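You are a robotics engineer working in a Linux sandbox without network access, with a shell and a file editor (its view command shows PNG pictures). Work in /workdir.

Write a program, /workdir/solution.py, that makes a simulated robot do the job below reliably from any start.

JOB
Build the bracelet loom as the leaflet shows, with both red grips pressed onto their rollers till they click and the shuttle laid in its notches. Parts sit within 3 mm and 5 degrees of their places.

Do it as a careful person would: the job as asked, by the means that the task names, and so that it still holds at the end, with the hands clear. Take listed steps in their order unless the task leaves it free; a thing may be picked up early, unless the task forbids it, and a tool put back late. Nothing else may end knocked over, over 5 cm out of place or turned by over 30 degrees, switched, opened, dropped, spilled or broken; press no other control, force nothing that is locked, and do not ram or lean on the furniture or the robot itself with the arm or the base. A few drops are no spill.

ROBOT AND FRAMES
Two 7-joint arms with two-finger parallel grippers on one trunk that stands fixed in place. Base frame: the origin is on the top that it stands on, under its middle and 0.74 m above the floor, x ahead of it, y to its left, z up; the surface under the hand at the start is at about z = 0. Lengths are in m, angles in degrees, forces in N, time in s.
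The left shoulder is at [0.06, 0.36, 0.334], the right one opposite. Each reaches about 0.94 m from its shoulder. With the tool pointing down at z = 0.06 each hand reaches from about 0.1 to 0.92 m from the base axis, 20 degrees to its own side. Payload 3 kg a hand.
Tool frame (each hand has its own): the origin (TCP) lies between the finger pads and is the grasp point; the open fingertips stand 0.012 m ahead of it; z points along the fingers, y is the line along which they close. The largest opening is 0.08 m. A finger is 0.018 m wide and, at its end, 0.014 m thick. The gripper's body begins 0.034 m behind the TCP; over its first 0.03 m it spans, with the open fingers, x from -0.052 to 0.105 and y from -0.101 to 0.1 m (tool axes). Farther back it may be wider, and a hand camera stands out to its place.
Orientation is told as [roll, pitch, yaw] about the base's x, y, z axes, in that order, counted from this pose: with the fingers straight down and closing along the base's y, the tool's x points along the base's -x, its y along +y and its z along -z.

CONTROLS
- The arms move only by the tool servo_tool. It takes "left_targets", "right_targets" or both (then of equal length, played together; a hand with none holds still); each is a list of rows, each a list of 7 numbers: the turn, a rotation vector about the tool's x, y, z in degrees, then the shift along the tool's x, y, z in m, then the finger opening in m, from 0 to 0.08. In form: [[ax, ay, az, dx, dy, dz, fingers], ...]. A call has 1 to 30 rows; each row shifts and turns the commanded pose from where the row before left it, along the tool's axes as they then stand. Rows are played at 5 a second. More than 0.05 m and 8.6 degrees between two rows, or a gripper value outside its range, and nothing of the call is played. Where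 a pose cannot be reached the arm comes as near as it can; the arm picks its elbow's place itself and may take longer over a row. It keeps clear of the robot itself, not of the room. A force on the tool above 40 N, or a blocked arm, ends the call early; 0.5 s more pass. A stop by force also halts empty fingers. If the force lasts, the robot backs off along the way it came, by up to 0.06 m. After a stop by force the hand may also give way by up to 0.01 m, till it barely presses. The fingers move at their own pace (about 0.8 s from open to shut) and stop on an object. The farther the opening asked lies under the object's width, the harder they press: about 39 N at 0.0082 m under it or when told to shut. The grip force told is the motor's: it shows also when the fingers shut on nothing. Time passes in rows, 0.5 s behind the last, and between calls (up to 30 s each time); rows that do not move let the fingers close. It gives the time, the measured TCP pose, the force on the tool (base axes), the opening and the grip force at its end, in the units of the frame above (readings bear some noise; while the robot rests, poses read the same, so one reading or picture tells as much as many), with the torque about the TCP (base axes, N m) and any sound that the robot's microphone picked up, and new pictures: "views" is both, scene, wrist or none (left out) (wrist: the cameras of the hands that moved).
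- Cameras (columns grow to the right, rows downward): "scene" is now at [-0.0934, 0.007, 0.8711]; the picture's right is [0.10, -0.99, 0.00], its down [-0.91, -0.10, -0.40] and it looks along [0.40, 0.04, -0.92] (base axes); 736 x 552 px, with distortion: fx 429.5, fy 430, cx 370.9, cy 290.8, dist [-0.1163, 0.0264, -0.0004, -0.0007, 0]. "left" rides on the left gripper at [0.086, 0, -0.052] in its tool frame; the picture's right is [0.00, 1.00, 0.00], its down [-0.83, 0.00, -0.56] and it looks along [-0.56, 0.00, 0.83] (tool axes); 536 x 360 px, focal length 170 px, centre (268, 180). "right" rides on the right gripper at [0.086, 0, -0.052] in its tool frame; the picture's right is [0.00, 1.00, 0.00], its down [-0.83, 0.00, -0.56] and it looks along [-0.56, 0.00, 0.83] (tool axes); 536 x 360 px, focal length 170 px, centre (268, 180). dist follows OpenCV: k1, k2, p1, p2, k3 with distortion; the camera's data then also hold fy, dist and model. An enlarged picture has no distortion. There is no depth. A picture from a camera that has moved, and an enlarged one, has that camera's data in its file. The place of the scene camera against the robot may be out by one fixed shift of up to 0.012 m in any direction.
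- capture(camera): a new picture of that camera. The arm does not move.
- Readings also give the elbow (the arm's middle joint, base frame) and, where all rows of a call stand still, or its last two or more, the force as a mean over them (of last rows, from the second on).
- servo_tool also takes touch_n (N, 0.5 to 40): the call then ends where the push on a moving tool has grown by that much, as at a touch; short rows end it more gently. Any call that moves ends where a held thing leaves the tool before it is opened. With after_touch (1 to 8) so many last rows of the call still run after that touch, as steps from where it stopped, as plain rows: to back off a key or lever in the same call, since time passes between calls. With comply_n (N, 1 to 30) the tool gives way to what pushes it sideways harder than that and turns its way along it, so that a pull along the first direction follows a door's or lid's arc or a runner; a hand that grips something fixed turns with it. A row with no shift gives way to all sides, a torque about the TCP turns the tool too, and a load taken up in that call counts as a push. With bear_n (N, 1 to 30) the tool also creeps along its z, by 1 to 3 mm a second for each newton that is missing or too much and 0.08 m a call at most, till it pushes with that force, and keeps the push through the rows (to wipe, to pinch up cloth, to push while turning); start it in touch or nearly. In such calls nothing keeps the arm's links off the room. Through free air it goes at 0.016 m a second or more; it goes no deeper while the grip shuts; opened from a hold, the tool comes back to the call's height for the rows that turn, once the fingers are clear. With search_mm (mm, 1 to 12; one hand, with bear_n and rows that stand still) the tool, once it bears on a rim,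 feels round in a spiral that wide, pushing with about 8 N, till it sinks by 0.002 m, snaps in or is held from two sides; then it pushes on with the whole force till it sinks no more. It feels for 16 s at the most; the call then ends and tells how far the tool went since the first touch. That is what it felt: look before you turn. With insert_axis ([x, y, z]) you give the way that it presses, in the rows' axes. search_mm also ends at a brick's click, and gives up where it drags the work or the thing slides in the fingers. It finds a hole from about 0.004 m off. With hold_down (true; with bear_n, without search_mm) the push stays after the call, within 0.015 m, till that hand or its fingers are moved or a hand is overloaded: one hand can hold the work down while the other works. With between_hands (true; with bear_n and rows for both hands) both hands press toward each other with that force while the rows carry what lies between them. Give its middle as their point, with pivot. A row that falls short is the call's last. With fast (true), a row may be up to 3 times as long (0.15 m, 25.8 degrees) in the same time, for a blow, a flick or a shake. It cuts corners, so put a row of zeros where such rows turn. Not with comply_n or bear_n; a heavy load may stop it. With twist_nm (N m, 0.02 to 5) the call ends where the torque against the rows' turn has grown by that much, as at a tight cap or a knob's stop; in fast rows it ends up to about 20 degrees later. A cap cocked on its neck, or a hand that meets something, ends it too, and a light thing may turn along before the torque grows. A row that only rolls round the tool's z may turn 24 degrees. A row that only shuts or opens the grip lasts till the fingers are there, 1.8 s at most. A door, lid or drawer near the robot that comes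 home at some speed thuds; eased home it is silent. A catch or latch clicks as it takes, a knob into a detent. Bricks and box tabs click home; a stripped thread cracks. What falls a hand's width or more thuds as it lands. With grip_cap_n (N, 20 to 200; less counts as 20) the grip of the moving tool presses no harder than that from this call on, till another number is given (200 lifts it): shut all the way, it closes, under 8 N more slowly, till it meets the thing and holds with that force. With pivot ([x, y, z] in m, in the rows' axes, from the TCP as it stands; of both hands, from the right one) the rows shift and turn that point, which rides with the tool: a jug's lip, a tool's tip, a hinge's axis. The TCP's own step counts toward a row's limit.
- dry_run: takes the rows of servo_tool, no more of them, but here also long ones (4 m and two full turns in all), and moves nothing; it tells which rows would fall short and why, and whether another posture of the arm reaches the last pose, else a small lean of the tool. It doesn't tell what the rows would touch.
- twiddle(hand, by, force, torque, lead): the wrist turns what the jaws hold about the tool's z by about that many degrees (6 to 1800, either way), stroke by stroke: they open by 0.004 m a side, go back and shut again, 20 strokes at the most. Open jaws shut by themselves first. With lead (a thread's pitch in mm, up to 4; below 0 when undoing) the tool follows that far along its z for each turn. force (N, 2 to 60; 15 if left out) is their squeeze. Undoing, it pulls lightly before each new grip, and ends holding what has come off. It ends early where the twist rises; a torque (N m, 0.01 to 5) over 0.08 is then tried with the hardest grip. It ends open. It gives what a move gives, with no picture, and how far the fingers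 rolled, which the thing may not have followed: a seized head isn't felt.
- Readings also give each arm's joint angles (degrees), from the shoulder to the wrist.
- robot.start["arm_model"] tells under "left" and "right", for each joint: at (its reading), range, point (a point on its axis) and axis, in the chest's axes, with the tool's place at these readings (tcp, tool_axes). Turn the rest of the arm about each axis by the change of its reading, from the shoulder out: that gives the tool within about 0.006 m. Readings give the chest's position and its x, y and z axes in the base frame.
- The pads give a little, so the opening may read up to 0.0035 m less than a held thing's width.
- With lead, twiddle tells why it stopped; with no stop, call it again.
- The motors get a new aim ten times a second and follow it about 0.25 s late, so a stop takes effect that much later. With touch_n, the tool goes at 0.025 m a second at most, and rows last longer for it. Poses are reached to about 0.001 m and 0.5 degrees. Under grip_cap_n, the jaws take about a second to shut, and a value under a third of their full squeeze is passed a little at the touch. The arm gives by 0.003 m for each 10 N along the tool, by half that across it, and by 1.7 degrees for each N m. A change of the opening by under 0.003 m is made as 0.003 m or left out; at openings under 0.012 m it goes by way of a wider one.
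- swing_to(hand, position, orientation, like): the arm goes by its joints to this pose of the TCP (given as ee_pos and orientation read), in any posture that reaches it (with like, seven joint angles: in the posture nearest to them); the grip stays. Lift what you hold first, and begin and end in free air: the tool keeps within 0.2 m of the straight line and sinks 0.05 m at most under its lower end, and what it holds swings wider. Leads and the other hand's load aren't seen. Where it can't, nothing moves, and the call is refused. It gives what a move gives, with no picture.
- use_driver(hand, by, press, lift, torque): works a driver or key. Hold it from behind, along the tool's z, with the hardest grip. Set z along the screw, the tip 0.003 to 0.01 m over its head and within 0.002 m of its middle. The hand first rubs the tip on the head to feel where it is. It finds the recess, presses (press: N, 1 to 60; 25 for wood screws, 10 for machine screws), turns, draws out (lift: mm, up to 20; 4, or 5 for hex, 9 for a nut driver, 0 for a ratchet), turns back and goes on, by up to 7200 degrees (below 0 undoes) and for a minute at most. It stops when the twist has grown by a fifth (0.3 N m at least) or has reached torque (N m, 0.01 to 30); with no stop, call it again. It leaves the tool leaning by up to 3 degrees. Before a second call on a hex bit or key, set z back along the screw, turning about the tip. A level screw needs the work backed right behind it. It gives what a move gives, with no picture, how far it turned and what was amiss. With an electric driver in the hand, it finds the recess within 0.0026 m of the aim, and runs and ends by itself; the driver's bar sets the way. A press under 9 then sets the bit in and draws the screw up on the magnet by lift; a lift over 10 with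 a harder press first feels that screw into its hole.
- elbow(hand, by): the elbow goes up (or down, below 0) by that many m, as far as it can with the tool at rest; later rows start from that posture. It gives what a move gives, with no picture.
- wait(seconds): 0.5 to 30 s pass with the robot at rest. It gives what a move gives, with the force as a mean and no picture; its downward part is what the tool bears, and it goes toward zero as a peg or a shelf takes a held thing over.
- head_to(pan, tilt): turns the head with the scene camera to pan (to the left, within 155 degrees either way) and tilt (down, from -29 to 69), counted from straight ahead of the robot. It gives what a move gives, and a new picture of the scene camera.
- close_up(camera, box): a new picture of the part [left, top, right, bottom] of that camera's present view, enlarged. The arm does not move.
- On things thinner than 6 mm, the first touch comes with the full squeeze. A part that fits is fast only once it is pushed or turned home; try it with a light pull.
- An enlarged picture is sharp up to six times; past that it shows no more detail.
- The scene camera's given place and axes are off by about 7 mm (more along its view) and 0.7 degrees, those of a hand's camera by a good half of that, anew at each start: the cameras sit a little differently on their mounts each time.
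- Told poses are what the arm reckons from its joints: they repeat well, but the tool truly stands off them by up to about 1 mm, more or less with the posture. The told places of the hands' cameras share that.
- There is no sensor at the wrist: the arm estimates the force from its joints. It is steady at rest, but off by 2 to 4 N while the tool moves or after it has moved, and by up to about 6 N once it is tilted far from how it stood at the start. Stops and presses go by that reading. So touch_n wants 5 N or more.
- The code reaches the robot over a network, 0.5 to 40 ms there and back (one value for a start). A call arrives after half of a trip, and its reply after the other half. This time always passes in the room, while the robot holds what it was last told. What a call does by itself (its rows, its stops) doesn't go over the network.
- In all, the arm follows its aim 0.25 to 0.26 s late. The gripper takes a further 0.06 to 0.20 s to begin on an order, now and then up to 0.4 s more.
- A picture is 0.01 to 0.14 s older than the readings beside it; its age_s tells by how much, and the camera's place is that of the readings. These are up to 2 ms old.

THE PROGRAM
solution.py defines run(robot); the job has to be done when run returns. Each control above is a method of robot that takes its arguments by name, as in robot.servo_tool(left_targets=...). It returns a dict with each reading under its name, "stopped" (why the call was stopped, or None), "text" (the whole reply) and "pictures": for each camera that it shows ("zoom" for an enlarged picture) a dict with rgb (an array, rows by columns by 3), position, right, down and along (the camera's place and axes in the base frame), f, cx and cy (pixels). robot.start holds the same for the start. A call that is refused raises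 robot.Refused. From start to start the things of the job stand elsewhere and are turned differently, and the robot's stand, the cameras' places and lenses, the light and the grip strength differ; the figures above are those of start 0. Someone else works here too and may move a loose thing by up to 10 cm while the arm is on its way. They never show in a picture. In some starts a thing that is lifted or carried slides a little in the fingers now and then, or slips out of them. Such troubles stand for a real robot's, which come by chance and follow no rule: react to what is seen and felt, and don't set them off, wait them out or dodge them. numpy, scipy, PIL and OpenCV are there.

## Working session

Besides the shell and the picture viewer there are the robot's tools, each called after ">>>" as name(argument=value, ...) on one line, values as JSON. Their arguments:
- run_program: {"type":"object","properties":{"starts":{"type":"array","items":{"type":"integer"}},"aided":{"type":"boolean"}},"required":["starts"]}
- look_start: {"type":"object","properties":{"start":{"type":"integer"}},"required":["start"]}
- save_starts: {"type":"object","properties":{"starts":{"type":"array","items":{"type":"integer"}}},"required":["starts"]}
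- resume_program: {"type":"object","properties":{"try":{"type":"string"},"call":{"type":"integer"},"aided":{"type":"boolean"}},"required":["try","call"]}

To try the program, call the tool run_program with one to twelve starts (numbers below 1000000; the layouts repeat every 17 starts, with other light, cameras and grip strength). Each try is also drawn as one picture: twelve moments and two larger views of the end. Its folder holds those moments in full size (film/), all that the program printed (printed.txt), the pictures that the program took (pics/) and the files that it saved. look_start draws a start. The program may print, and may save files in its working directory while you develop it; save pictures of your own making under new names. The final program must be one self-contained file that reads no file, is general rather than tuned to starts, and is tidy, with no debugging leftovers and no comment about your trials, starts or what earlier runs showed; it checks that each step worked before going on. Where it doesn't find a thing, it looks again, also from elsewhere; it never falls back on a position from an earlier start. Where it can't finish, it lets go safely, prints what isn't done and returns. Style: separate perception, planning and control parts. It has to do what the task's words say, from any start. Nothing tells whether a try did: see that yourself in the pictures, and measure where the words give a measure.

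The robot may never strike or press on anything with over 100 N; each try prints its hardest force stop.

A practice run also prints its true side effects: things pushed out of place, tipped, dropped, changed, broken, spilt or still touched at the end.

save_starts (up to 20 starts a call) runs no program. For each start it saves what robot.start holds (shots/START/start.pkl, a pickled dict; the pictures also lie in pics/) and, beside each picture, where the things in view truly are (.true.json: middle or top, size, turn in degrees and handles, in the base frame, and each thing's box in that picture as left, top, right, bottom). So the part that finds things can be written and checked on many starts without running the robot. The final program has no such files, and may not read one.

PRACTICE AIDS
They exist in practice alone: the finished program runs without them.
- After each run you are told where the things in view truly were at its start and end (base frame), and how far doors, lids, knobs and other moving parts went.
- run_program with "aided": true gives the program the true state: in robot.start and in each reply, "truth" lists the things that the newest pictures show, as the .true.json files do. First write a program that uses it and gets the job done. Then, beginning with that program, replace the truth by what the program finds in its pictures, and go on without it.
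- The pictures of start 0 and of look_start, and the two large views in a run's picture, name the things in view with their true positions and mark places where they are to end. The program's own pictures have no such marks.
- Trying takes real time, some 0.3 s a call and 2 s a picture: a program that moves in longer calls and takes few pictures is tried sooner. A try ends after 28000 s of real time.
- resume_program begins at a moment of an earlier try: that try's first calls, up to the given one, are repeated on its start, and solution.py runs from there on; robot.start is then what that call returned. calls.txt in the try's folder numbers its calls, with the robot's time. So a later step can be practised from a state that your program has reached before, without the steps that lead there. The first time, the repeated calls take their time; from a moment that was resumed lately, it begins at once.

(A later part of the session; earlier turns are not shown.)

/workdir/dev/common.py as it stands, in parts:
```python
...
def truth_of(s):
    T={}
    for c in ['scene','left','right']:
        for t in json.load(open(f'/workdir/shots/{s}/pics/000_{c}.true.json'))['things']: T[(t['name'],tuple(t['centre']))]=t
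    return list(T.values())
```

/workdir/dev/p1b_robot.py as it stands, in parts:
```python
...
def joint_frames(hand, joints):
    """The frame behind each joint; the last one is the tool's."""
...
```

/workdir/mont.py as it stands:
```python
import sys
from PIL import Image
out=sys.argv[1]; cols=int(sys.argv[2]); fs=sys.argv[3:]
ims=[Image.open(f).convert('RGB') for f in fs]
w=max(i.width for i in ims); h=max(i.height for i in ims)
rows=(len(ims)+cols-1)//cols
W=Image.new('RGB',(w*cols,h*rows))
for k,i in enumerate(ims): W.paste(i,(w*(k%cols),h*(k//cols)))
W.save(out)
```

View /workdir/start0/pics/000_scene.png

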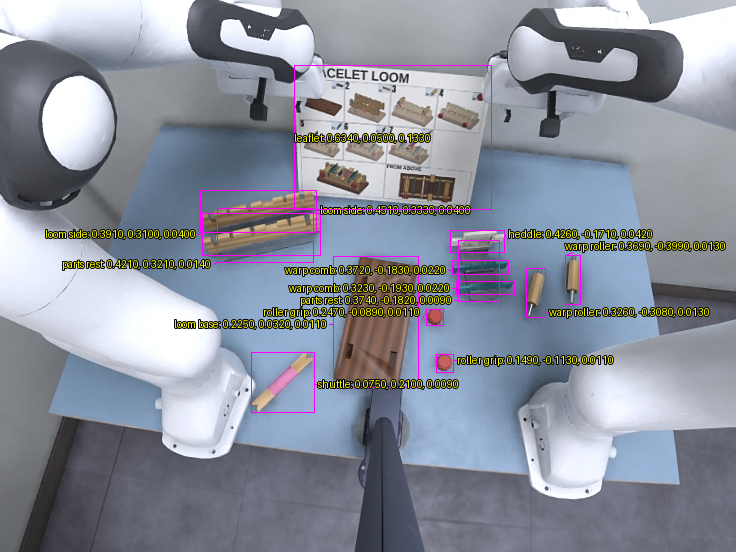

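```bash
cd /workdir; ls runs/* pics; cat dev/e2.py dev/e3.py; cat dev/t_cal.py dev/t_search.py; cat shots/0/pics/000_scene.true.json | head -c 5000
```

```text
pics:

runs/002_start8:
base.png
calls.txt
combs.png
film
film.png
grip.png
l1.png
l2.png
l3.png
l4.png
l5.png
l6.png
leaf.png
pics
printed.txt
shuttle.png
sides.png
solution.py

runs/003_start0:
L0.png
L1.png
L2.png
L3.png
L4.png
Lz0.png
Lz1.png
Lz2.png
Lz3.png
Lz4.png
R0.png
R1.png
R2.png
Rz0.png
Rz1.png
Rz2.png
S.png
S2.png
Sz.png
calls.txt
film
film.png
pics
printed.txt
shots.pkl
sideabove.png
sideheld0.png
sideheld1.png
sideview.png
sideviewz.png
sideviewz1.png
sideviewz2.png
solution.py

runs/004_start0:
calls.txt
comb_above.png
comb_held.png
comb_view.png
film
film.png
finger_back.png
grip_above.png
grip_held.png
grip_view.png
grip_view1.png
grip_view2.png
hand_back.png
hand_front.png
hand_side.png
heddle_above.png
heddle_held.png
heddle_view.png
pics
printed.txt
roller_above.png
roller_held.png
roller_view.png
shots.pkl
solution.py
trunk1.png
trunk2.png

runs/005_start0:
calls.txt
film
film.png
pics
printed.txt
solution.py
def run(robot):
    b=Rb(robot); t0=time.time()
    b.go('left',down([0.35,0.3,0.25],-90))
    b.go('left',look([0.33,-0.1,0.21],0.22,-90,-50))
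    def show(name,p,yaw,z,op,off=0,back=True):
        b.go('right',down([*p,0.2],yaw),op)
        b.go('right',down([*p,z+0.07],yaw))
        b.snap(name+'_above','right',[133,70,403,280])
        b.go('right',down([*p,z],yaw),step=0.015)
        b.grip('right',0)
        b.go('right',down([*p,0.22],yaw),step=0.02)
        b.go('right',down([0.33,-0.1,0.22],0))
        b.snap(name+'_held','right',[88,60,448,330])
        b.snap(name+'_view','left',[198,130,338,230])
        if name=='grip':
            b.snap(name+'_view1','left',[238,165,298,210])
            b.go('right',down([0.33,-0.1,0.21],90,-70))
            b.snap(name+'_view2','left',[228,150,308,210])
            b.snap('hand_front','left',[98,66,438,294])
            b.go('right',down([0.33,-0.1,0.22],0))
        b.go('right',down([*p,0.22],yaw))
        b.go('right',down([*p,z+0.03],yaw))
        b.go('right',down([*p,z],yaw),step=0.01,touch_n=8)
        b.grip('right',op)
        b.go('right',down([*p,0.22],yaw))
    show('comb',[0.372,-0.183],102,0.034,0.03)
    show('heddle',[0.426,-0.171],102,0.068,0.03)
    show('roller',[0.369,-0.399],-8,0.014,0.05)
    show('grip',[0.247,-0.089],50,0.014,0.06)
    b.go('right',down([0.33,-0.2,0.12],0),0.03)
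    b.snap('hand_side','left',[150,90,386,270])
    b.go('right',down([0.33,-0.2,0.12],90))
    b.snap('hand_back','left',[150,90,386,270])
    b.go('right',down([0.33,-0.1,0.19],90))
    b.snap('finger_back','left',[208,135,328,225])
    b.go('right',down([0.4,-0.35,0.25],0))
    for like,T in (([40,-20,-30,150,-20,50,20],down([0.4,-0.25,0.2],0)),([-40,-30,50,150,40,50,20],down([0.4,-0.25,0.2],0)),([-40,-30,50,150,40,50,-150],down([0.4,-0.35,0.2],170))):
        o=Rot.from_matrix(T[:3,:3]@R0.T).as_euler('xyz',degrees=True)
        try:
            b.last=robot.swing_to(hand='right',position=T[:3,3].tolist(),orientation=o.tolist(),like=like)
            print('swing',like,b.last['time_s'],b.last['right_joint angles'],b.last['right_ee_pos'],b.last['right_orientation'],b.last['stopped'])
        except robot.Refused as e: print('refused',e)
    b.go('left',down([0.4,0.1,0.25],-90))
    b.go('left',down([0.3,0.15,0.25],-140,-30))
    b.snap('trunk1','left')
    b.go('left',down([0.2,0.1,0.3],-90,-30))
    b.snap('trunk2','left')
    b.save(); print(time.time()-t0)
def run(robot):
    b=Rb(robot); t0=time.time()
    def pr(tag,h='left'): print(tag,b.last['time_s'],b.last[h+'_ee_pos'],b.last[h+'_orientation'],b.last[h+'_force'])
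    b.go('left',down([0.35,0.05,0.15],-90)); pr('go')
    for i in range(3): b.last=robot.wait(seconds=0.5); pr('wait')
    for i in range(2): b.last=robot.servo_tool(left_targets=[[0,0,0,0,0,0,0.08]]); pr('zero')
    for d in (1,1,1,1,-1,-1,-1,-1,-1): b.last=robot.servo_tool(left_targets=[[0,0,0.1*d,0,0.0002*d,0,0.08]]); pr(f'step{d}')
    b.go('left',down([0.35,0.05,0.13],-90),step=0.005); pr('go')
    b.go('left',down([0.35,0.05,0.12],-90),step=0.002,touch_n=6); pr('go')
    b.go('left',down([0.35,0.05,0.11],-90),step=0.002,touch_n=6); pr('go')
    b.go('left',down([0.35,0.05,0.15],-90),0.026); pr('go')
    for lt in (0,-30):
      b.go('left',down([0.35,0.05,0.15],-90,lt))
      for yaw,tilt in ((90,0),(90,-45),(90,-60)):
        b.go('right',down([0.35,-0.15,0.15],yaw,tilt),0.033)
        A=b.T('right'); B=down([0.35,0.05,0.15],yaw,tilt)
        print('DRY',lt,yaw,tilt,robot.dry_run(right_targets=b.rows(A,B,0.033,1,180))['text'][:130])
        print('DRY',robot.dry_run(right_targets=b.rows(A,B,0.033,0.0101,180))['text'][:200])
    print(time.time()-t0)
exec(open('dev/common.py').read())
st=pickle.load(open('shots/0/start.pkl','rb'))
for h in HANDS:
    m=st['arm_model'][h]; T=joint_frames(h,np.array(m['at']))[-1]; print(T[:3,3],m['tcp'])
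    t=time.time(); P=postures(h,T); print(len(P),time.time()-t,P[np.abs(P-m['at']).sum(1).argmin()],max(np.abs(joint_frames(h,q)[-1]-T).max() for q in P))
S={}
for run in ('003_start0','004_start0'):
  for p in pickle.load(open(f'runs/{run}/shots.pkl','rb')): S[p['name']]=p
mounts={c:Frame(np.eye(4)) for c in('left','right','scene')}
casts={c:table_chroma(st['pictures'][c]['rgb']) for c in mounts}
def V(n,op=(0.08,0.08)):
    p=S[n]; v=View(p,mounts[p['cam']],casts[p['cam']],RobotState({h:np.array([0,-90,0,10,0,0,0.]) for h in HANDS},{'left':p['TL'],'right':p['TR']},dict(zip(HANDS,op))))
    return v
base=Body(base_shape(),shift(.225,.032,0)@turn('z',176))
views=[V(n) for n in 'Lz0 Lz1 Lz2 Lz3 Lz4 Rz0 Rz1 Rz2 Sz'.split()]
t=time.time()
sp={base:(10,10,.01,.01,.01,5),mounts['left']:HAND_MOUNT,mounts['right']:HAND_MOUNT,mounts['scene']:SCENE_MOUNT}
fit(views,[base],sp,reaches=(.025,.012,.006,.003))
fit(views,[base],{**sp,**{v.play:ARM_PLAY for v in views}})
print(time.time()-t,tw(base.local))
for c in mounts: print(c,tw(mounts[c].local))
for v in views: print(tw(v.play.local),agreement([v],base))
def resid(views,body,others=(),reach=.0015):
    D={}
    for e in visible_edges(views,[body],others):
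        e.scan(reach); o,sc=e.match(np.zeros(len(e.points))); J=e.jacobians()[body][:,:3]
        for p,d,j,oo,s,r in zip(e.points,e.directions,J,o,sc,e.rim):
            if s>.2 and np.abs(d).max()>.99:
                k=np.abs(d).argmax(); key=tuple('*' if i==k else int(round(abs(p[i])*1000)) if i<2 and body.sym[i] else int(round(p[i]*1000)) for i in range(3))
                ax=[i for i in range(3) if i!=k]; i=ax[np.abs(j[ax]).argmax()]
                D.setdefault((str(key),'xyz'[i],bool(r)),[]).append((p[i]+oo/j[i])*1000*(np.sign(p[i]) if i<2 and body.sym[i] else 1))
    print('; '.join(f"{k[0]}{k[1]}{'R' if k[2] else 'c'}={np.median(v):.2f}±{np.std(v):.1f}({len(v)})".replace("'",'').replace(' ','') for k,v in sorted(D.items()) if len(v)>=4))
base.sym=(1,1)
if __name__=='__main__':
    resid(views,base)
    grid([overlay(views[k],[base]) for k in (0,-1)],2)
exec(open('dev/common.py').read())
ims=[]
for s in range(17):
    st=pickle.load(open(f'shots/{s}/start.pkl','rb')); p=st['pictures']['scene']; t0=time.time()
    v=View(p,'scene',Frame(np.eye(4)),table_chroma(p['rgb']),state_of(st)); tr=truth_of(s)
    sc,T=ColourSearch(v,LEAFLET,[]).best_turn(v.project(np.array([.58,0,.13])),130,LEAFLET.lies[0],range(-102,-77,4))
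    known=[Body(LEAFLET.shape,T)]; out=[]
    t=[t for t in tr if t['name']=='leaflet'][0]
    out.append(f"leaf {sc:.2f} {((apply(T,[0,.0965,0])-t['centre'])[:2]*1000).round()} {heading(T[:3,0])-t['yaw']:.0f}")
    for k in (BASE,SHUTTLE,SIDE,SIDE,ROLLER,ROLLER,GRIP,GRIP,COMB,COMB,HEDDLE):
        c=ColourSearch(v,k,known).candidates()
        if not c: out.append(k.name+' NONE'); continue
        sc,T=c[0]; known.append(Body(k.shape,T)); m=apply(T,(k.shape.low+k.shape.high)/2)
        e=min(np.linalg.norm(m-t['centre']) for t in tr if t['name'].split()[-1]==k.name)
        lie=[np.allclose(l[2],T[2]) for l in k.lies].index(True)
        out.append(f"{k.name[:4]}{lie or ''} {sc:.2f} {e*1000:.0f}{'!!' if e>.03 else ''}")
    print(s,f'{time.time()-t0:.1f}s',' | '.join(out))
    if s in(3,12):
        im=v.image.clip(0,255).astype('u1'); im[v.covered>0]//=2; im=cv2.resize(im,None,fx=1.3,fy=1.3)
        for b in known:
            for c in b.shape.pieces: cv2.polylines(im,[(v.outline(apply(b.local,c))*1.3).round().astype('i4')],True,(255,255,0))
        ims.append(im)
grid(ims,2)
{"time_s": 0.0, "things": [{"name": "loom base", "centre": [0.225, 0.032, 0.011], "size": [0.28, 0.132, 0.022], "yaw": 176.0, "tilt": 0, "foot_top_z": [0.0, 0.022], "box": [333, 256, 418, 387]}, {"name": "loom side", "centre": [0.391, 0.31, 0.04], "size": [0.26, 0.012, 0.068], "yaw": -69.0, "tilt": 0, "foot_top_z": [0.006, 0.074], "box": [202, 213, 320, 255]}, {"name": "warp roller", "centre": [0.326, -0.308, 0.013], "size": [0.026, 0.026, 0.121], "yaw": -105.0, "tilt": 90, "foot_top_z": [0.0, 0.026], "box": [526, 268, 545, 317]}, {"name": "warp comb", "centre": [0.323, -0.193, 0.022], "size": [0.124, 0.006, 0.032], "yaw": -78.0, "tilt": 0, "foot_top_z": [0.006, 0.038], "box": [456, 281, 514, 294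]}, {"name": "loom side", "centre": [0.451, 0.333, 0.04], "size": [0.26, 0.012, 0.068], "yaw": -69.0, "tilt": 0, "foot_top_z": [0.006, 0.074], "box": [200, 190, 316, 232]}, {"name": "warp roller", "centre": [0.369, -0.399, 0.013], "size": [0.026, 0.026, 0.121], "yaw": -98.0, "tilt": 90, "foot_top_z": [0.0, 0.026], "box": [565, 255, 580, 304]}, {"name": "warp comb", "centre": [0.372, -0.183, 0.022], "size": [0.124, 0.006, 0.032], "yaw": -78.0, "tilt": 0, "foot_top_z": [0.006, 0.038], "box": [452, 260, 508, 274]}, {"name": "heddle", "centre": [0.426, -0.171, 0.042], "size": [0.12, 0.008, 0.072], "yaw": -78.0, "tilt": 0, "foot_top_z": [0.006, 0.078], "box": [450, 230, 504, 252]}, {"name": "shuttle", "centre": [0.075, 0.21, 0.009], "size": [0.15, 0.025, 0.017], "yaw": -38.0, "tilt": 0, "foot_top_z": [0.0, 0.017], "box": [251, 352, 314, 412]}, {"name": "roller grip", "centre": [0.247, -0.089, 0.011], "size": [0.034, 0.034, 0.021], "yaw": -89.0, "tilt": 0, "foot_top_z": [0.0, 0.021], "box": [426, 309, 443, 325]}, {"name": "roller grip", "centre": [0.149, -0.113, 0.011], "size": [0.034, 0.034, 0.021], "yaw": 160.0, "tilt": 0, "foot_top_z": [0.0, 0.021], "box": [436, 354, 453, 372]}, {"name": "leaflet", "centre": [0.634, 0.05, 0.133], "size": [0.42, 0.193, 0.265], "yaw": -90.0, "tilt": 0, "foot_top_z": [0.0, 0.265], "box": [294, 65, 491, 209]}, {"name": "parts rest", "centre": [0.421, 0.321, 0.014], "size": [0.21, 0.109, 0.028], "yaw": -69.0, "tilt": 0, "foot_top_z": [0.0, 0.028], "box": [217, 208, 313, 262]}, {"name": "parts rest", "centre": [0.374, -0.182, 0.009], "size": [0.066, 0.149, 0.018], "yaw": -78.0, "tilt": 0, "foot_top_z": [0.0, 0.018], "box": [458, 240, 499, 301]}]}
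```

View /workdir/runs/002_start8/leaf.png

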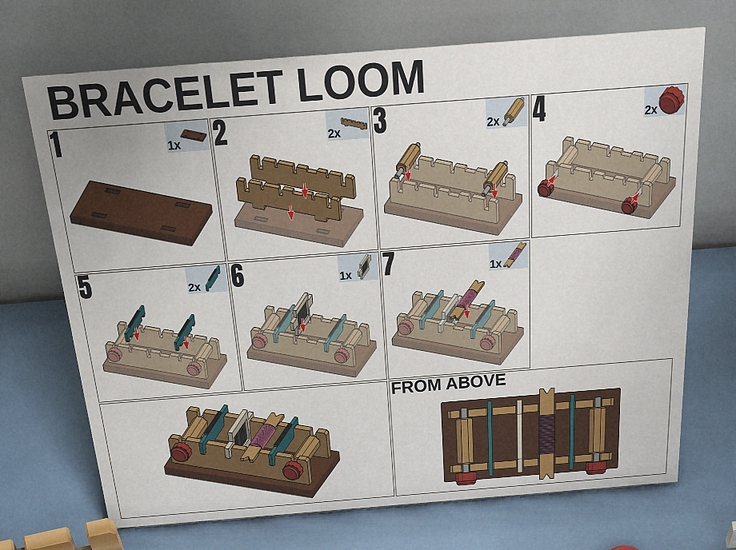

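```bash
cd /workdir; python mont.py /tmp/a.png 2 runs/002_start8/l1.png runs/002_start8/l2.png runs/002_start8/l5.png runs/002_start8/l6.png; python - <<'E'
exec(open('dev/common.py').read())
for s in range(17):
    o=[]
    for t in sorted(truth_of(s),key=lambda t:t['name']):
        n=t['name'].split()[-1]
        if n in('base','grip','roller','shuttle','rest','leaflet'): o.append(f"{n[:4]}({t['centre'][0]*100:.0f},{t['centre'][1]*100:.0f}"+(f",{t['yaw']:.0f})" if n!='grip' else ')'))
    print(s,' '.join(o))
E
```

```text
0 leaf(63,5,-90) base(22,3,176) rest(42,32,-69) rest(37,-18,-78) grip(25,-9) grip(15,-11) shut(8,21,-38) roll(33,-31,-105) roll(37,-40,-98)
1 leaf(61,-16,-87) base(35,-8,-94) rest(39,-30,-92) rest(45,22,-94) grip(42,-52) grip(22,-10) shut(21,25,84) roll(30,-42,-82) roll(51,-44,-97)
2 leaf(63,15,-90) base(31,14,173) rest(44,43,-100) rest(43,-13,-100) grip(20,-4) grip(32,2) shut(26,34,38) roll(27,-24,-91) roll(41,-30,-114)
3 leaf(63,5,-90) base(23,6,76) rest(45,40,-100) rest(38,-22,-86) grip(41,-9) grip(34,-50) shut(24,29,146) roll(41,-33,-80) roll(30,-42,-70)
4 leaf(58,-3,-89) base(21,-14,-173) rest(38,-32,-96) rest(37,20,-90) grip(40,-9) grip(24,-29) shut(16,7,-119) roll(38,-42,-95) roll(31,-50,-123)
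5 leaf(63,5,-89) base(37,4,-78) rest(44,34,-97) rest(42,-22,-86) grip(17,-20) grip(21,-31) shut(19,4,32) roll(42,-32,-87) roll(40,-42,-86)
6 leaf(61,11,-95) base(26,1,10) rest(40,34,-81) rest(40,-20,-88) grip(17,-12) grip(26,-20) shut(16,23,-114) roll(39,-32,-74) roll(34,-41,-66)
7 leaf(62,6,-88) base(30,9,-83) rest(44,-23,-113) rest(40,40,-70) grip(44,-3) grip(25,-47) shut(22,33,178) roll(32,-33,-96) roll(37,-38,-90)
8 leaf(61,-4,-90) base(26,-3,-62) rest(38,-32,-93) grip(44,-20) grip(38,-60) shut(25,27,-67) roll(41,-42,-94) roll(23,-41,-102)
9 leaf(55,-4,-91) base(21,-2,53) rest(34,-24,-72) grip(16,-30) grip(36,-50) shut(15,24,76) roll(25,-38,-89) roll(44,-36,-71)
10 leaf(61,7,-92) base(22,-3,19) rest(47,-25,-116) rest(38,23,-98) grip(44,-9) grip(36,-55) shut(25,31,-102) roll(24,-31,-96) roll(27,-41,-112)
11 leaf(61,-6,-91) base(32,1,144) rest(38,-22,-91) rest(40,36,-102) grip(23,-33) grip(24,-20) shut(32,18,-4) roll(37,-32,-99) roll(32,-43,-124)
12 leaf(62,-13,-86) base(20,-11,-179) rest(30,-42,-71) rest(41,15,-87) grip(21,-25) grip(41,-16) shut(25,27,-16) roll(45,-52,-76) roll(29,-61,-97)
13 leaf(62,-1,-91) base(37,-3,-125) rest(36,-28,-91) rest(38,31,-66) grip(16,-17) shut(9,11,-110) roll(36,-38,-86) roll(33,-53,-100)
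14 leaf(55,6,-94) base(29,6,-89) rest(32,-19,-95) rest(30,39,-62) grip(40,-9) grip(21,-28) shut(10,12,-54) roll(32,-32,-76) roll(42,-38,-93)
15 leaf(62,-4,-90) base(29,-5,-15) rest(43,-26,-90) rest(39,31,-80) grip(21,-28) grip(29,-25) shut(26,22,-108) roll(48,-39,-68) roll(30,-52,-98)
16 leaf(61,2,-91) base(37,5,-65) rest(43,40,-67) rest(38,-19,-95) grip(24,-22) grip(19,6) shut(30,41,94) roll(28,-33,-87) roll(26,-40,-75)
```

View /tmp/a.png

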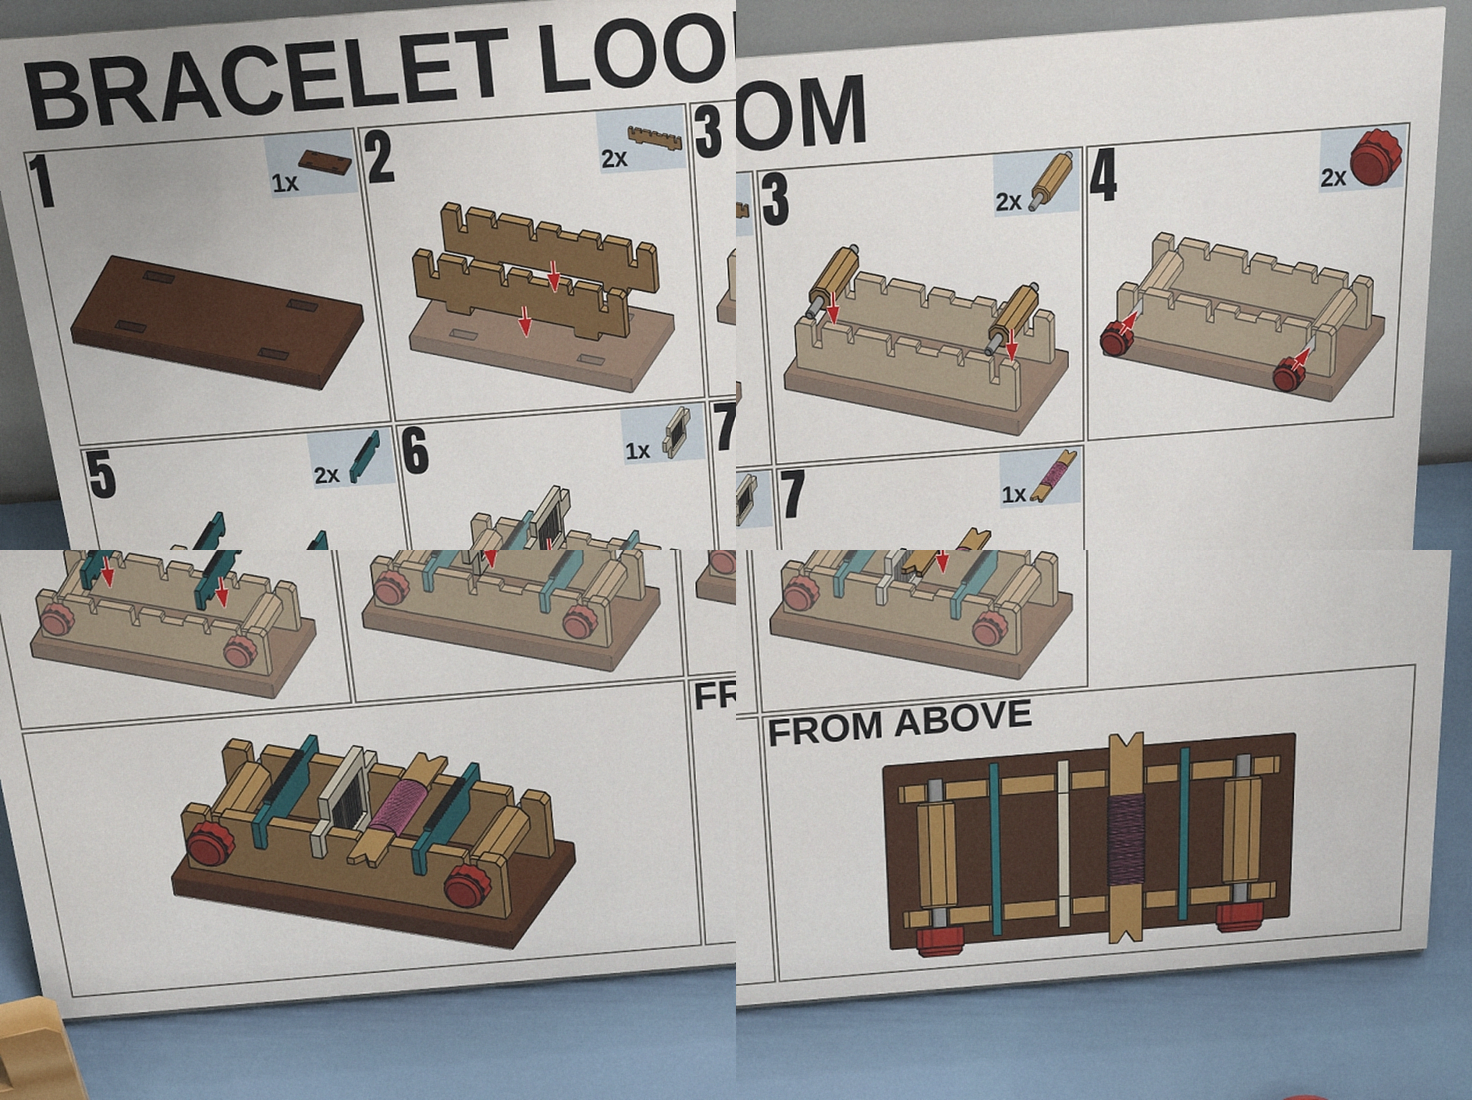

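```bash
cd /workdir; python - <<'E'
exec(open('dev/common.py').read())
for s in range(17):
    st=pickle.load(open(f'shots/{s}/start.pkl','rb'))
    print(s,st['left_ee_pos'],st['right_ee_pos'],st['left_orientation'],st['head pan, tilt'],st['chest position'],np.round(st['pictures']['scene']['position'],3),round(st['pictures']['scene']['f']))
for h in HANDS: print(joint_frames(h,PARKED)[-1])
print(st.keys()); print(st['pictures']['left'].keys())
E
cat runs/003_start0/printed.txt | tail -40 | cut -c1-400; head -20 runs/003_start0/calls.txt | cut -c1-200
```

```text
0 [0.5634, 0.2714, 0.2632] [0.5245, -0.2119, 0.3182] [0.1, -0.1, 0.0] [6.0, 66.4] [-0.0, -0.0001, 0.3341] [-0.093  0.007  0.871] 430
1 [0.5538, 0.0944, 0.3497] [0.5137, -0.3354, 0.2489] [0.0, 0.0, 0.0] [-7.6, 61.6] [-0.0001, -0.0001, 0.3339] [-0.086 -0.01   0.877] 346
2 [0.47, 0.3666, 0.3264] [0.6274, -0.0333, 0.3247] [0.1, 0.1, 0.0] [7.2, 62.8] [0.0, 0.0001, 0.3339] [-0.088  0.009  0.875] 449
3 [0.5941, 0.2025, 0.2686] [0.5211, -0.226, 0.3471] [0.0, -0.1, 0.0] [-3.9, 65.8] [0.0, -0.0, 0.3339] [-0.092 -0.005  0.872] 343
4 [0.5106, -0.0892, 0.2705] [0.4387, -0.5088, 0.3236] [0.0, -0.1, 0.1] [-12.1, 60.9] [-0.0001, 0.0, 0.334] [-0.086 -0.016  0.878] 369
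5 [0.5725, 0.1137, 0.2626] [0.5748, -0.3629, 0.3342] [0.0, 0.0, 0.0] [1.8, 64.6] [-0.0002, -0.0001, 0.334] [-0.09   0.002  0.873] 401
6 [0.5483, 0.1753, 0.3153] [0.557, -0.2831, 0.3448] [0.0, -0.1, 0.0] [6.4, 60.1] [0.0001, 0.0001, 0.3339] [-0.084  0.008  0.879] 358
7 [0.5522, 0.1799, 0.3214] [0.4939, -0.2194, 0.3138] [0.0, 0.0, 0.0] [4.3, 62.5] [0.0001, 0.0001, 0.3339] [-0.087  0.005  0.876] 416
8 [0.6434, 0.0276, 0.3521] [0.5477, -0.4336, 0.2826] [0.0, 0.0, 0.0] [-5.5, 65.4] [-0.0, 0.0001, 0.3339] [-0.092 -0.007  0.872] 444
9 [0.6382, 0.0179, 0.2467] [0.4611, -0.3672, 0.2802] [0.0, 0.0, 0.1] [-1.5, 62.7] [-0.0001, -0.0001, 0.334] [-0.087 -0.002  0.876] 432
10 [0.558, 0.0702, 0.333] [0.4897, -0.3831, 0.352] [0.0, 0.0, 0.0] [-7.8, 65.0] [0.0001, 0.0001, 0.334] [-0.091 -0.01   0.873] 424
11 [0.4692, 0.1223, 0.2468] [0.5189, -0.3327, 0.2602] [0.0, 0.0, 0.0] [1.4, 64.3] [0.0001, -0.0001, 0.334] [-0.09   0.002  0.874] 430
12 [0.5503, 0.0388, 0.289] [0.4055, -0.4852, 0.3088] [0.0, 0.0, 0.1] [-12.3, 66.1] [0.0, 0.0001, 0.3339] [-0.094 -0.014  0.872] 388
13 [0.6687, 0.1973, 0.3121] [0.5046, -0.3323, 0.2805] [0.0, 0.0, 0.0] [-10.5, 66.3] [-0.0001, -0.0, 0.334] [-0.094 -0.012  0.871] 366
14 [0.5175, 0.1876, 0.2622] [0.5218, -0.2387, 0.2907] [0.0, 0.0, 0.0] [7.9, 64.6] [-0.0, 0.0, 0.3342] [-0.091  0.01   0.873] 403
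15 [0.5875, 0.1736, 0.2633] [0.5448, -0.3609, 0.2858] [0.0, 0.0, 0.0] [-3.8, 64.6] [-0.0, -0.0001, 0.3341] [-0.09  -0.005  0.873] 447
16 [0.5521, 0.4166, 0.2887] [0.5478, -0.1478, 0.2881] [0.0, 0.0, 0.0] [-0.2, 64.2] [-0.0001, -0.0001, 0.3341] [-0.09  -0.     0.874] 392
[[-0.839  0.545  0.     0.419]
 [ 0.545  0.839  0.     0.436]
 [-0.     0.    -1.     0.413]
 [ 0.     0.     0.     1.   ]]
[[-0.839 -0.545  0.     0.419]
 [-0.545  0.839 -0.    -0.436]
 [-0.    -0.    -1.     0.413]
 [ 0.     0.     0.     1.   ]]
dict_keys(['stopped', 'text', 'time_s', 'left_ee_pos', 'left_orientation', 'left_force', 'left_ft_torque', 'left_finger_gap', 'left_grasp_force', 'left_joint angles', 'left_elbow', 'right_ee_pos', 'right_orientation', 'right_force', 'right_ft_torque', 'right_finger_gap', 'right_grasp_force', 'right_joint angles', 'right_elbow', 'chest position', 'chest axes', 'head pan, tilt', 'pictures', 'arm_model'])
dict_keys(['position', 'right', 'down', 'along', 'f', 'cx', 'cy', 'age_s', 'rgb'])
left_grasp_force: 0.1
left_joint angles: [5.6, -1.4, 4.4, 131.0, 0.0, 50.3, 10.0]
left_elbow: [0.134, 0.346, 0.6521]
right_ee_pos: [0.3494, -0.3497, 0.2997]
right_orientation: [0.0, -0.2, 0.0]
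right_force: [1.0, 0.6, -1.5]
right_ft_torque: [0.04, 0.19, -0.03]
right_finger_gap: 0.0799
right_grasp_force: 0.0
right_joint angles: [5.9, -47.8, -3.9, 164.8, -3.3, 62.8, 4.8]
right_elbow: [-0.1181, -0.3841, 0.6068]
right joints allow a turn about the tool's z of: [150.0, -260.0]
chest position: [-0.0001, -0.0001, 0.3341]
chest axes: [[1.0, -0.0002, 0.0], [0.0002, 1.0, 0.0], [0.0, 0.0, 1.0]]
head pan, tilt: [6.0, 66.4]
dict_keys(['stopped', 'text', 'time_s', 'left_ee_pos', 'left_orientation', 'left_force', 'left_ft_torque', 'left_finger_gap', 'left_grasp_force', 'left_joint angles', 'left_elbow', 'right_ee_pos', 'right_orientation', 'right_force', 'right_ft_torque', 'right_finger_gap', 'right_grasp_force', 'right_joint angles', 'right_elbow', "right joints allow a turn about the tool's z of", 'chest position', '
left t 4.9 at [0.2251, 0.0237, 0.157] err [0.5 0.1 0.1] [-0.   0.1  0. ] F [0.5, 0.5, -0.3] q [35.1, -1.9, 31.8, 147.6, -8.5, 52.9, -16.9] gap 0.0799
left t 7.2 at [0.2015, 0.045, 0.1839] err [-0.2 -0.5 -0.2] [ 0.02 -0.3  -0.1 ] F [-0.3, 0.3, -1.1] q [35.2, -18.2, 30.6, 158.9, 20.0, 46.9, 19.0] gap 0.0799
left t 11.2 at [0.2131, 0.0255, 0.1373] err [ 0.1 -0.3  0.3] [-0.07 -0.2   0.19] F [0.5, 1.8, 0.8] q [38.1, -6.0, 32.5, 158.4, -30.1, 34.0, -53.6] gap 0.0799
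left t 15.8 at [0.2456, 0.0317, 0.156] err [ 0.1 -0.3 -0.3] [-0.12 -0.1  -0.18] F [-0.6, -0.2, -1.3] q [28.8, -2.3, 24.8, 149.3, 26.8, 51.6, 33.4] gap 0.0799
left t 19.6 at [0.2197, 0.0366, 0.1764] err [ 4.6 -2.5 11.9] [-18.38  -0.2   38.9 ] F [0.6, -0.6, 0.2] q [15.6, -31.2, 68.1, 167.4, 89.8, 19.2, 118.1] gap 0.0799
dict_keys(['stopped', 'text', 'taken', 'truth', 'pictures']) taken
left t 20.5 at [0.2205, 0.0364, 0.1764] err [-163.6  -79.5   73.6] [-33.1    7.65 149.51] F [0.0, -0.7, 0.4] q [14.6, -32.2, 69.0, 167.4, 90.0, 20.2, 118.5] gap 0.0799
left t 24.1 at [0.349, 0.3008, 0.2511] err [ 1.   0.8 -1.1] [0.3 0.1 0.1] F [-0.6, -1.6, 0.2] q [-11.6, -45.0, 25.9, 168.1, 22.2, 56.0, -5.6] gap 0.0799
right t 27.1 at [0.2245, 0.0407, 0.1584] err [ 0.6  0.5 -1.3] [-0.2   0.   -0.28] F [-0.3, -2.6, -1.5] q [42.8, 7.6, 27.0, 135.9, -11.8, 57.0, -11.8] gap 0.0799
right t 29.5 at [0.2017, 0.0184, 0.1829] err [-0.2 -0.1  0.9] [-0.29 -0.4   0.49] F [0.5, -0.7, -1.1] q [41.5, -6.9, 26.6, 149.2, 12.9, 45.2, 28.4] gap 0.0799
right t 33.4 at [0.213, 0.0386, 0.138] err [ 0.2  0.3 -0.4] [-0.1  -0.3  -0.57] F [-0.7, -0.7, 0.5] q [43.1, 4.2, 29.9, 146.4, -34.3, 40.1, -48.9] gap 0.0799
right t 38.0 at [0.3482, -0.3007, 0.2508] err [ 1.8 -0.7 -0.8] [ 0.  -0.3  0. ] F [1.9, -1.1, -2.0] q [9.1, -42.1, 3.0, 169.3, 2.4, 52.5, 9.9] gap 0.0799
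{'stopped': None, 'text': "right hand would fall short: row 1, 2 (row 1: the arm would meet the robot's body; short by 0.144 m and 0.0 degrees; no clear posture reaches the last pose from here; it does with the tool turned by [0.0, 30.0, 0.0] degrees about the base axes)", 'right hand would fall short': "row 1, 2 (row 1: the arm would meet the robot's body; short by 0.144 m and 0.0 degrees; no cle
{'stopped': None, 'text': "right hand would fall short: row 1, 2 (row 1: the arm would meet the robot's body; short by 0.166 m and 0.0 degrees; no clear posture reaches the last pose from here)", 'right hand would fall short': "row 1, 2 (row 1: the arm would meet the robot's body; short by 0.166 m and 0.0 degrees; no clear posture reaches the last pose from here)", 'truth': [{'name': 'loom base', 
{'stopped': None, 'text': "right hand would fall short: row 1, 2 (row 1: the arm would meet the robot's body; short by 0.089 m and 0.0 degrees; another posture of the arm reaches the last pose)", 'right hand would fall short': "row 1, 2 (row 1: the arm would meet the robot's body; short by 0.089 m and 0.0 degrees; another posture of the arm reaches the last pose)", 'truth': [{'name': 'loom base', 
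{'stopped': None, 'text': 'right hand would fall short: row 1, 2 (row 1: the arm would meet the other arm; short by 0.103 m and 0.0 degrees; no clear posture reaches the last pose from here; it does with the tool turned by [30.0, 0.0, 0.0] degrees about the base axes)', 'right hand would fall short': 'row 1, 2 (row 1: the arm would meet the other arm; short by 0.103 m and 0.0 degrees; no clear pos
left t 40.8 at [0.3915, 0.3099, 0.1506] err [-0.3  0.4 -0.6] [-0.1  0.2  0.2] F [0.1, 0.9, 0.8] q [-5.4, -15.6, 16.5, 167.6, 9.0, 27.6, -66.6] gap 0.04
left t 42.4 at [0.3918, 0.3108, 0.0518] err [0.5 1.  0.2] [-0.1  0.2  0.2] F [-0.5, 0.0, 1.2] q [-5.9, 9.2, 9.6, 165.4, -18.3, 5.8, -47.4] gap 0.04
grip 0.0119 39.2 [-0.6, -0.5, 1.2] None
left t 46.0 at [0.3905, 0.3102, 0.2002] err [ 0.4 -0.4 -0.2] [-0.2  0.1 -0.3] F [0.6, 0.2, -2.0] q [-8.6, -26.2, 20.0, 166.0, 13.4, 39.4, -69.6] gap 0.0119
left t 48.4 at [0.3299, 0.12, 0.2204] err [ 0.1  0.  -0.4] [ 0.5  0.1 -0.2] F [-0.3, 2.2, -1.3] q [-5.2, -33.1, 50.5, 158.8, 34.6, 49.1, 16.2] gap 0.0119
right t 51.3 at [0.3306, -0.1988, 0.2498] err [-1.2 -0.6  0.2] [0.1 0.4 0.1] F [1.3, -2.0, -1.4] q [36.5, -36.7, -6.2, 165.9, -5.3, 50.8, -55.0] gap 0.0799
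right t 53.2 at [0.3294, -0.0047, 0.2653] err [-0.1  0.6 -1.2] [ 0.02 -0.2  -0.06] F [1.8, -0.8, 1.2] q [108.8, -35.9, -56.3, 159.9, 63.5, 2.6, -105.6] gap 0.0799
84.92848062515259
1 1.9 s servo_tool
2 4.9 s servo_tool
3 4.9 s capture
4 5.0 s close_up
5 7.2 s servo_tool
6 7.2 s capture
7 7.4 s close_up
8 11.2 s servo_tool
9 11.2 s capture
10 11.3 s close_up
11 15.8 s servo_tool
12 15.8 s capture
13 15.9 s close_up
14 19.6 s servo_tool
15 19.6 s capture
16 19.7 s close_up
17 20.5 s servo_tool
18 24.1 s servo_tool
19 27.1 s servo_tool
20 27.1 s capture
```

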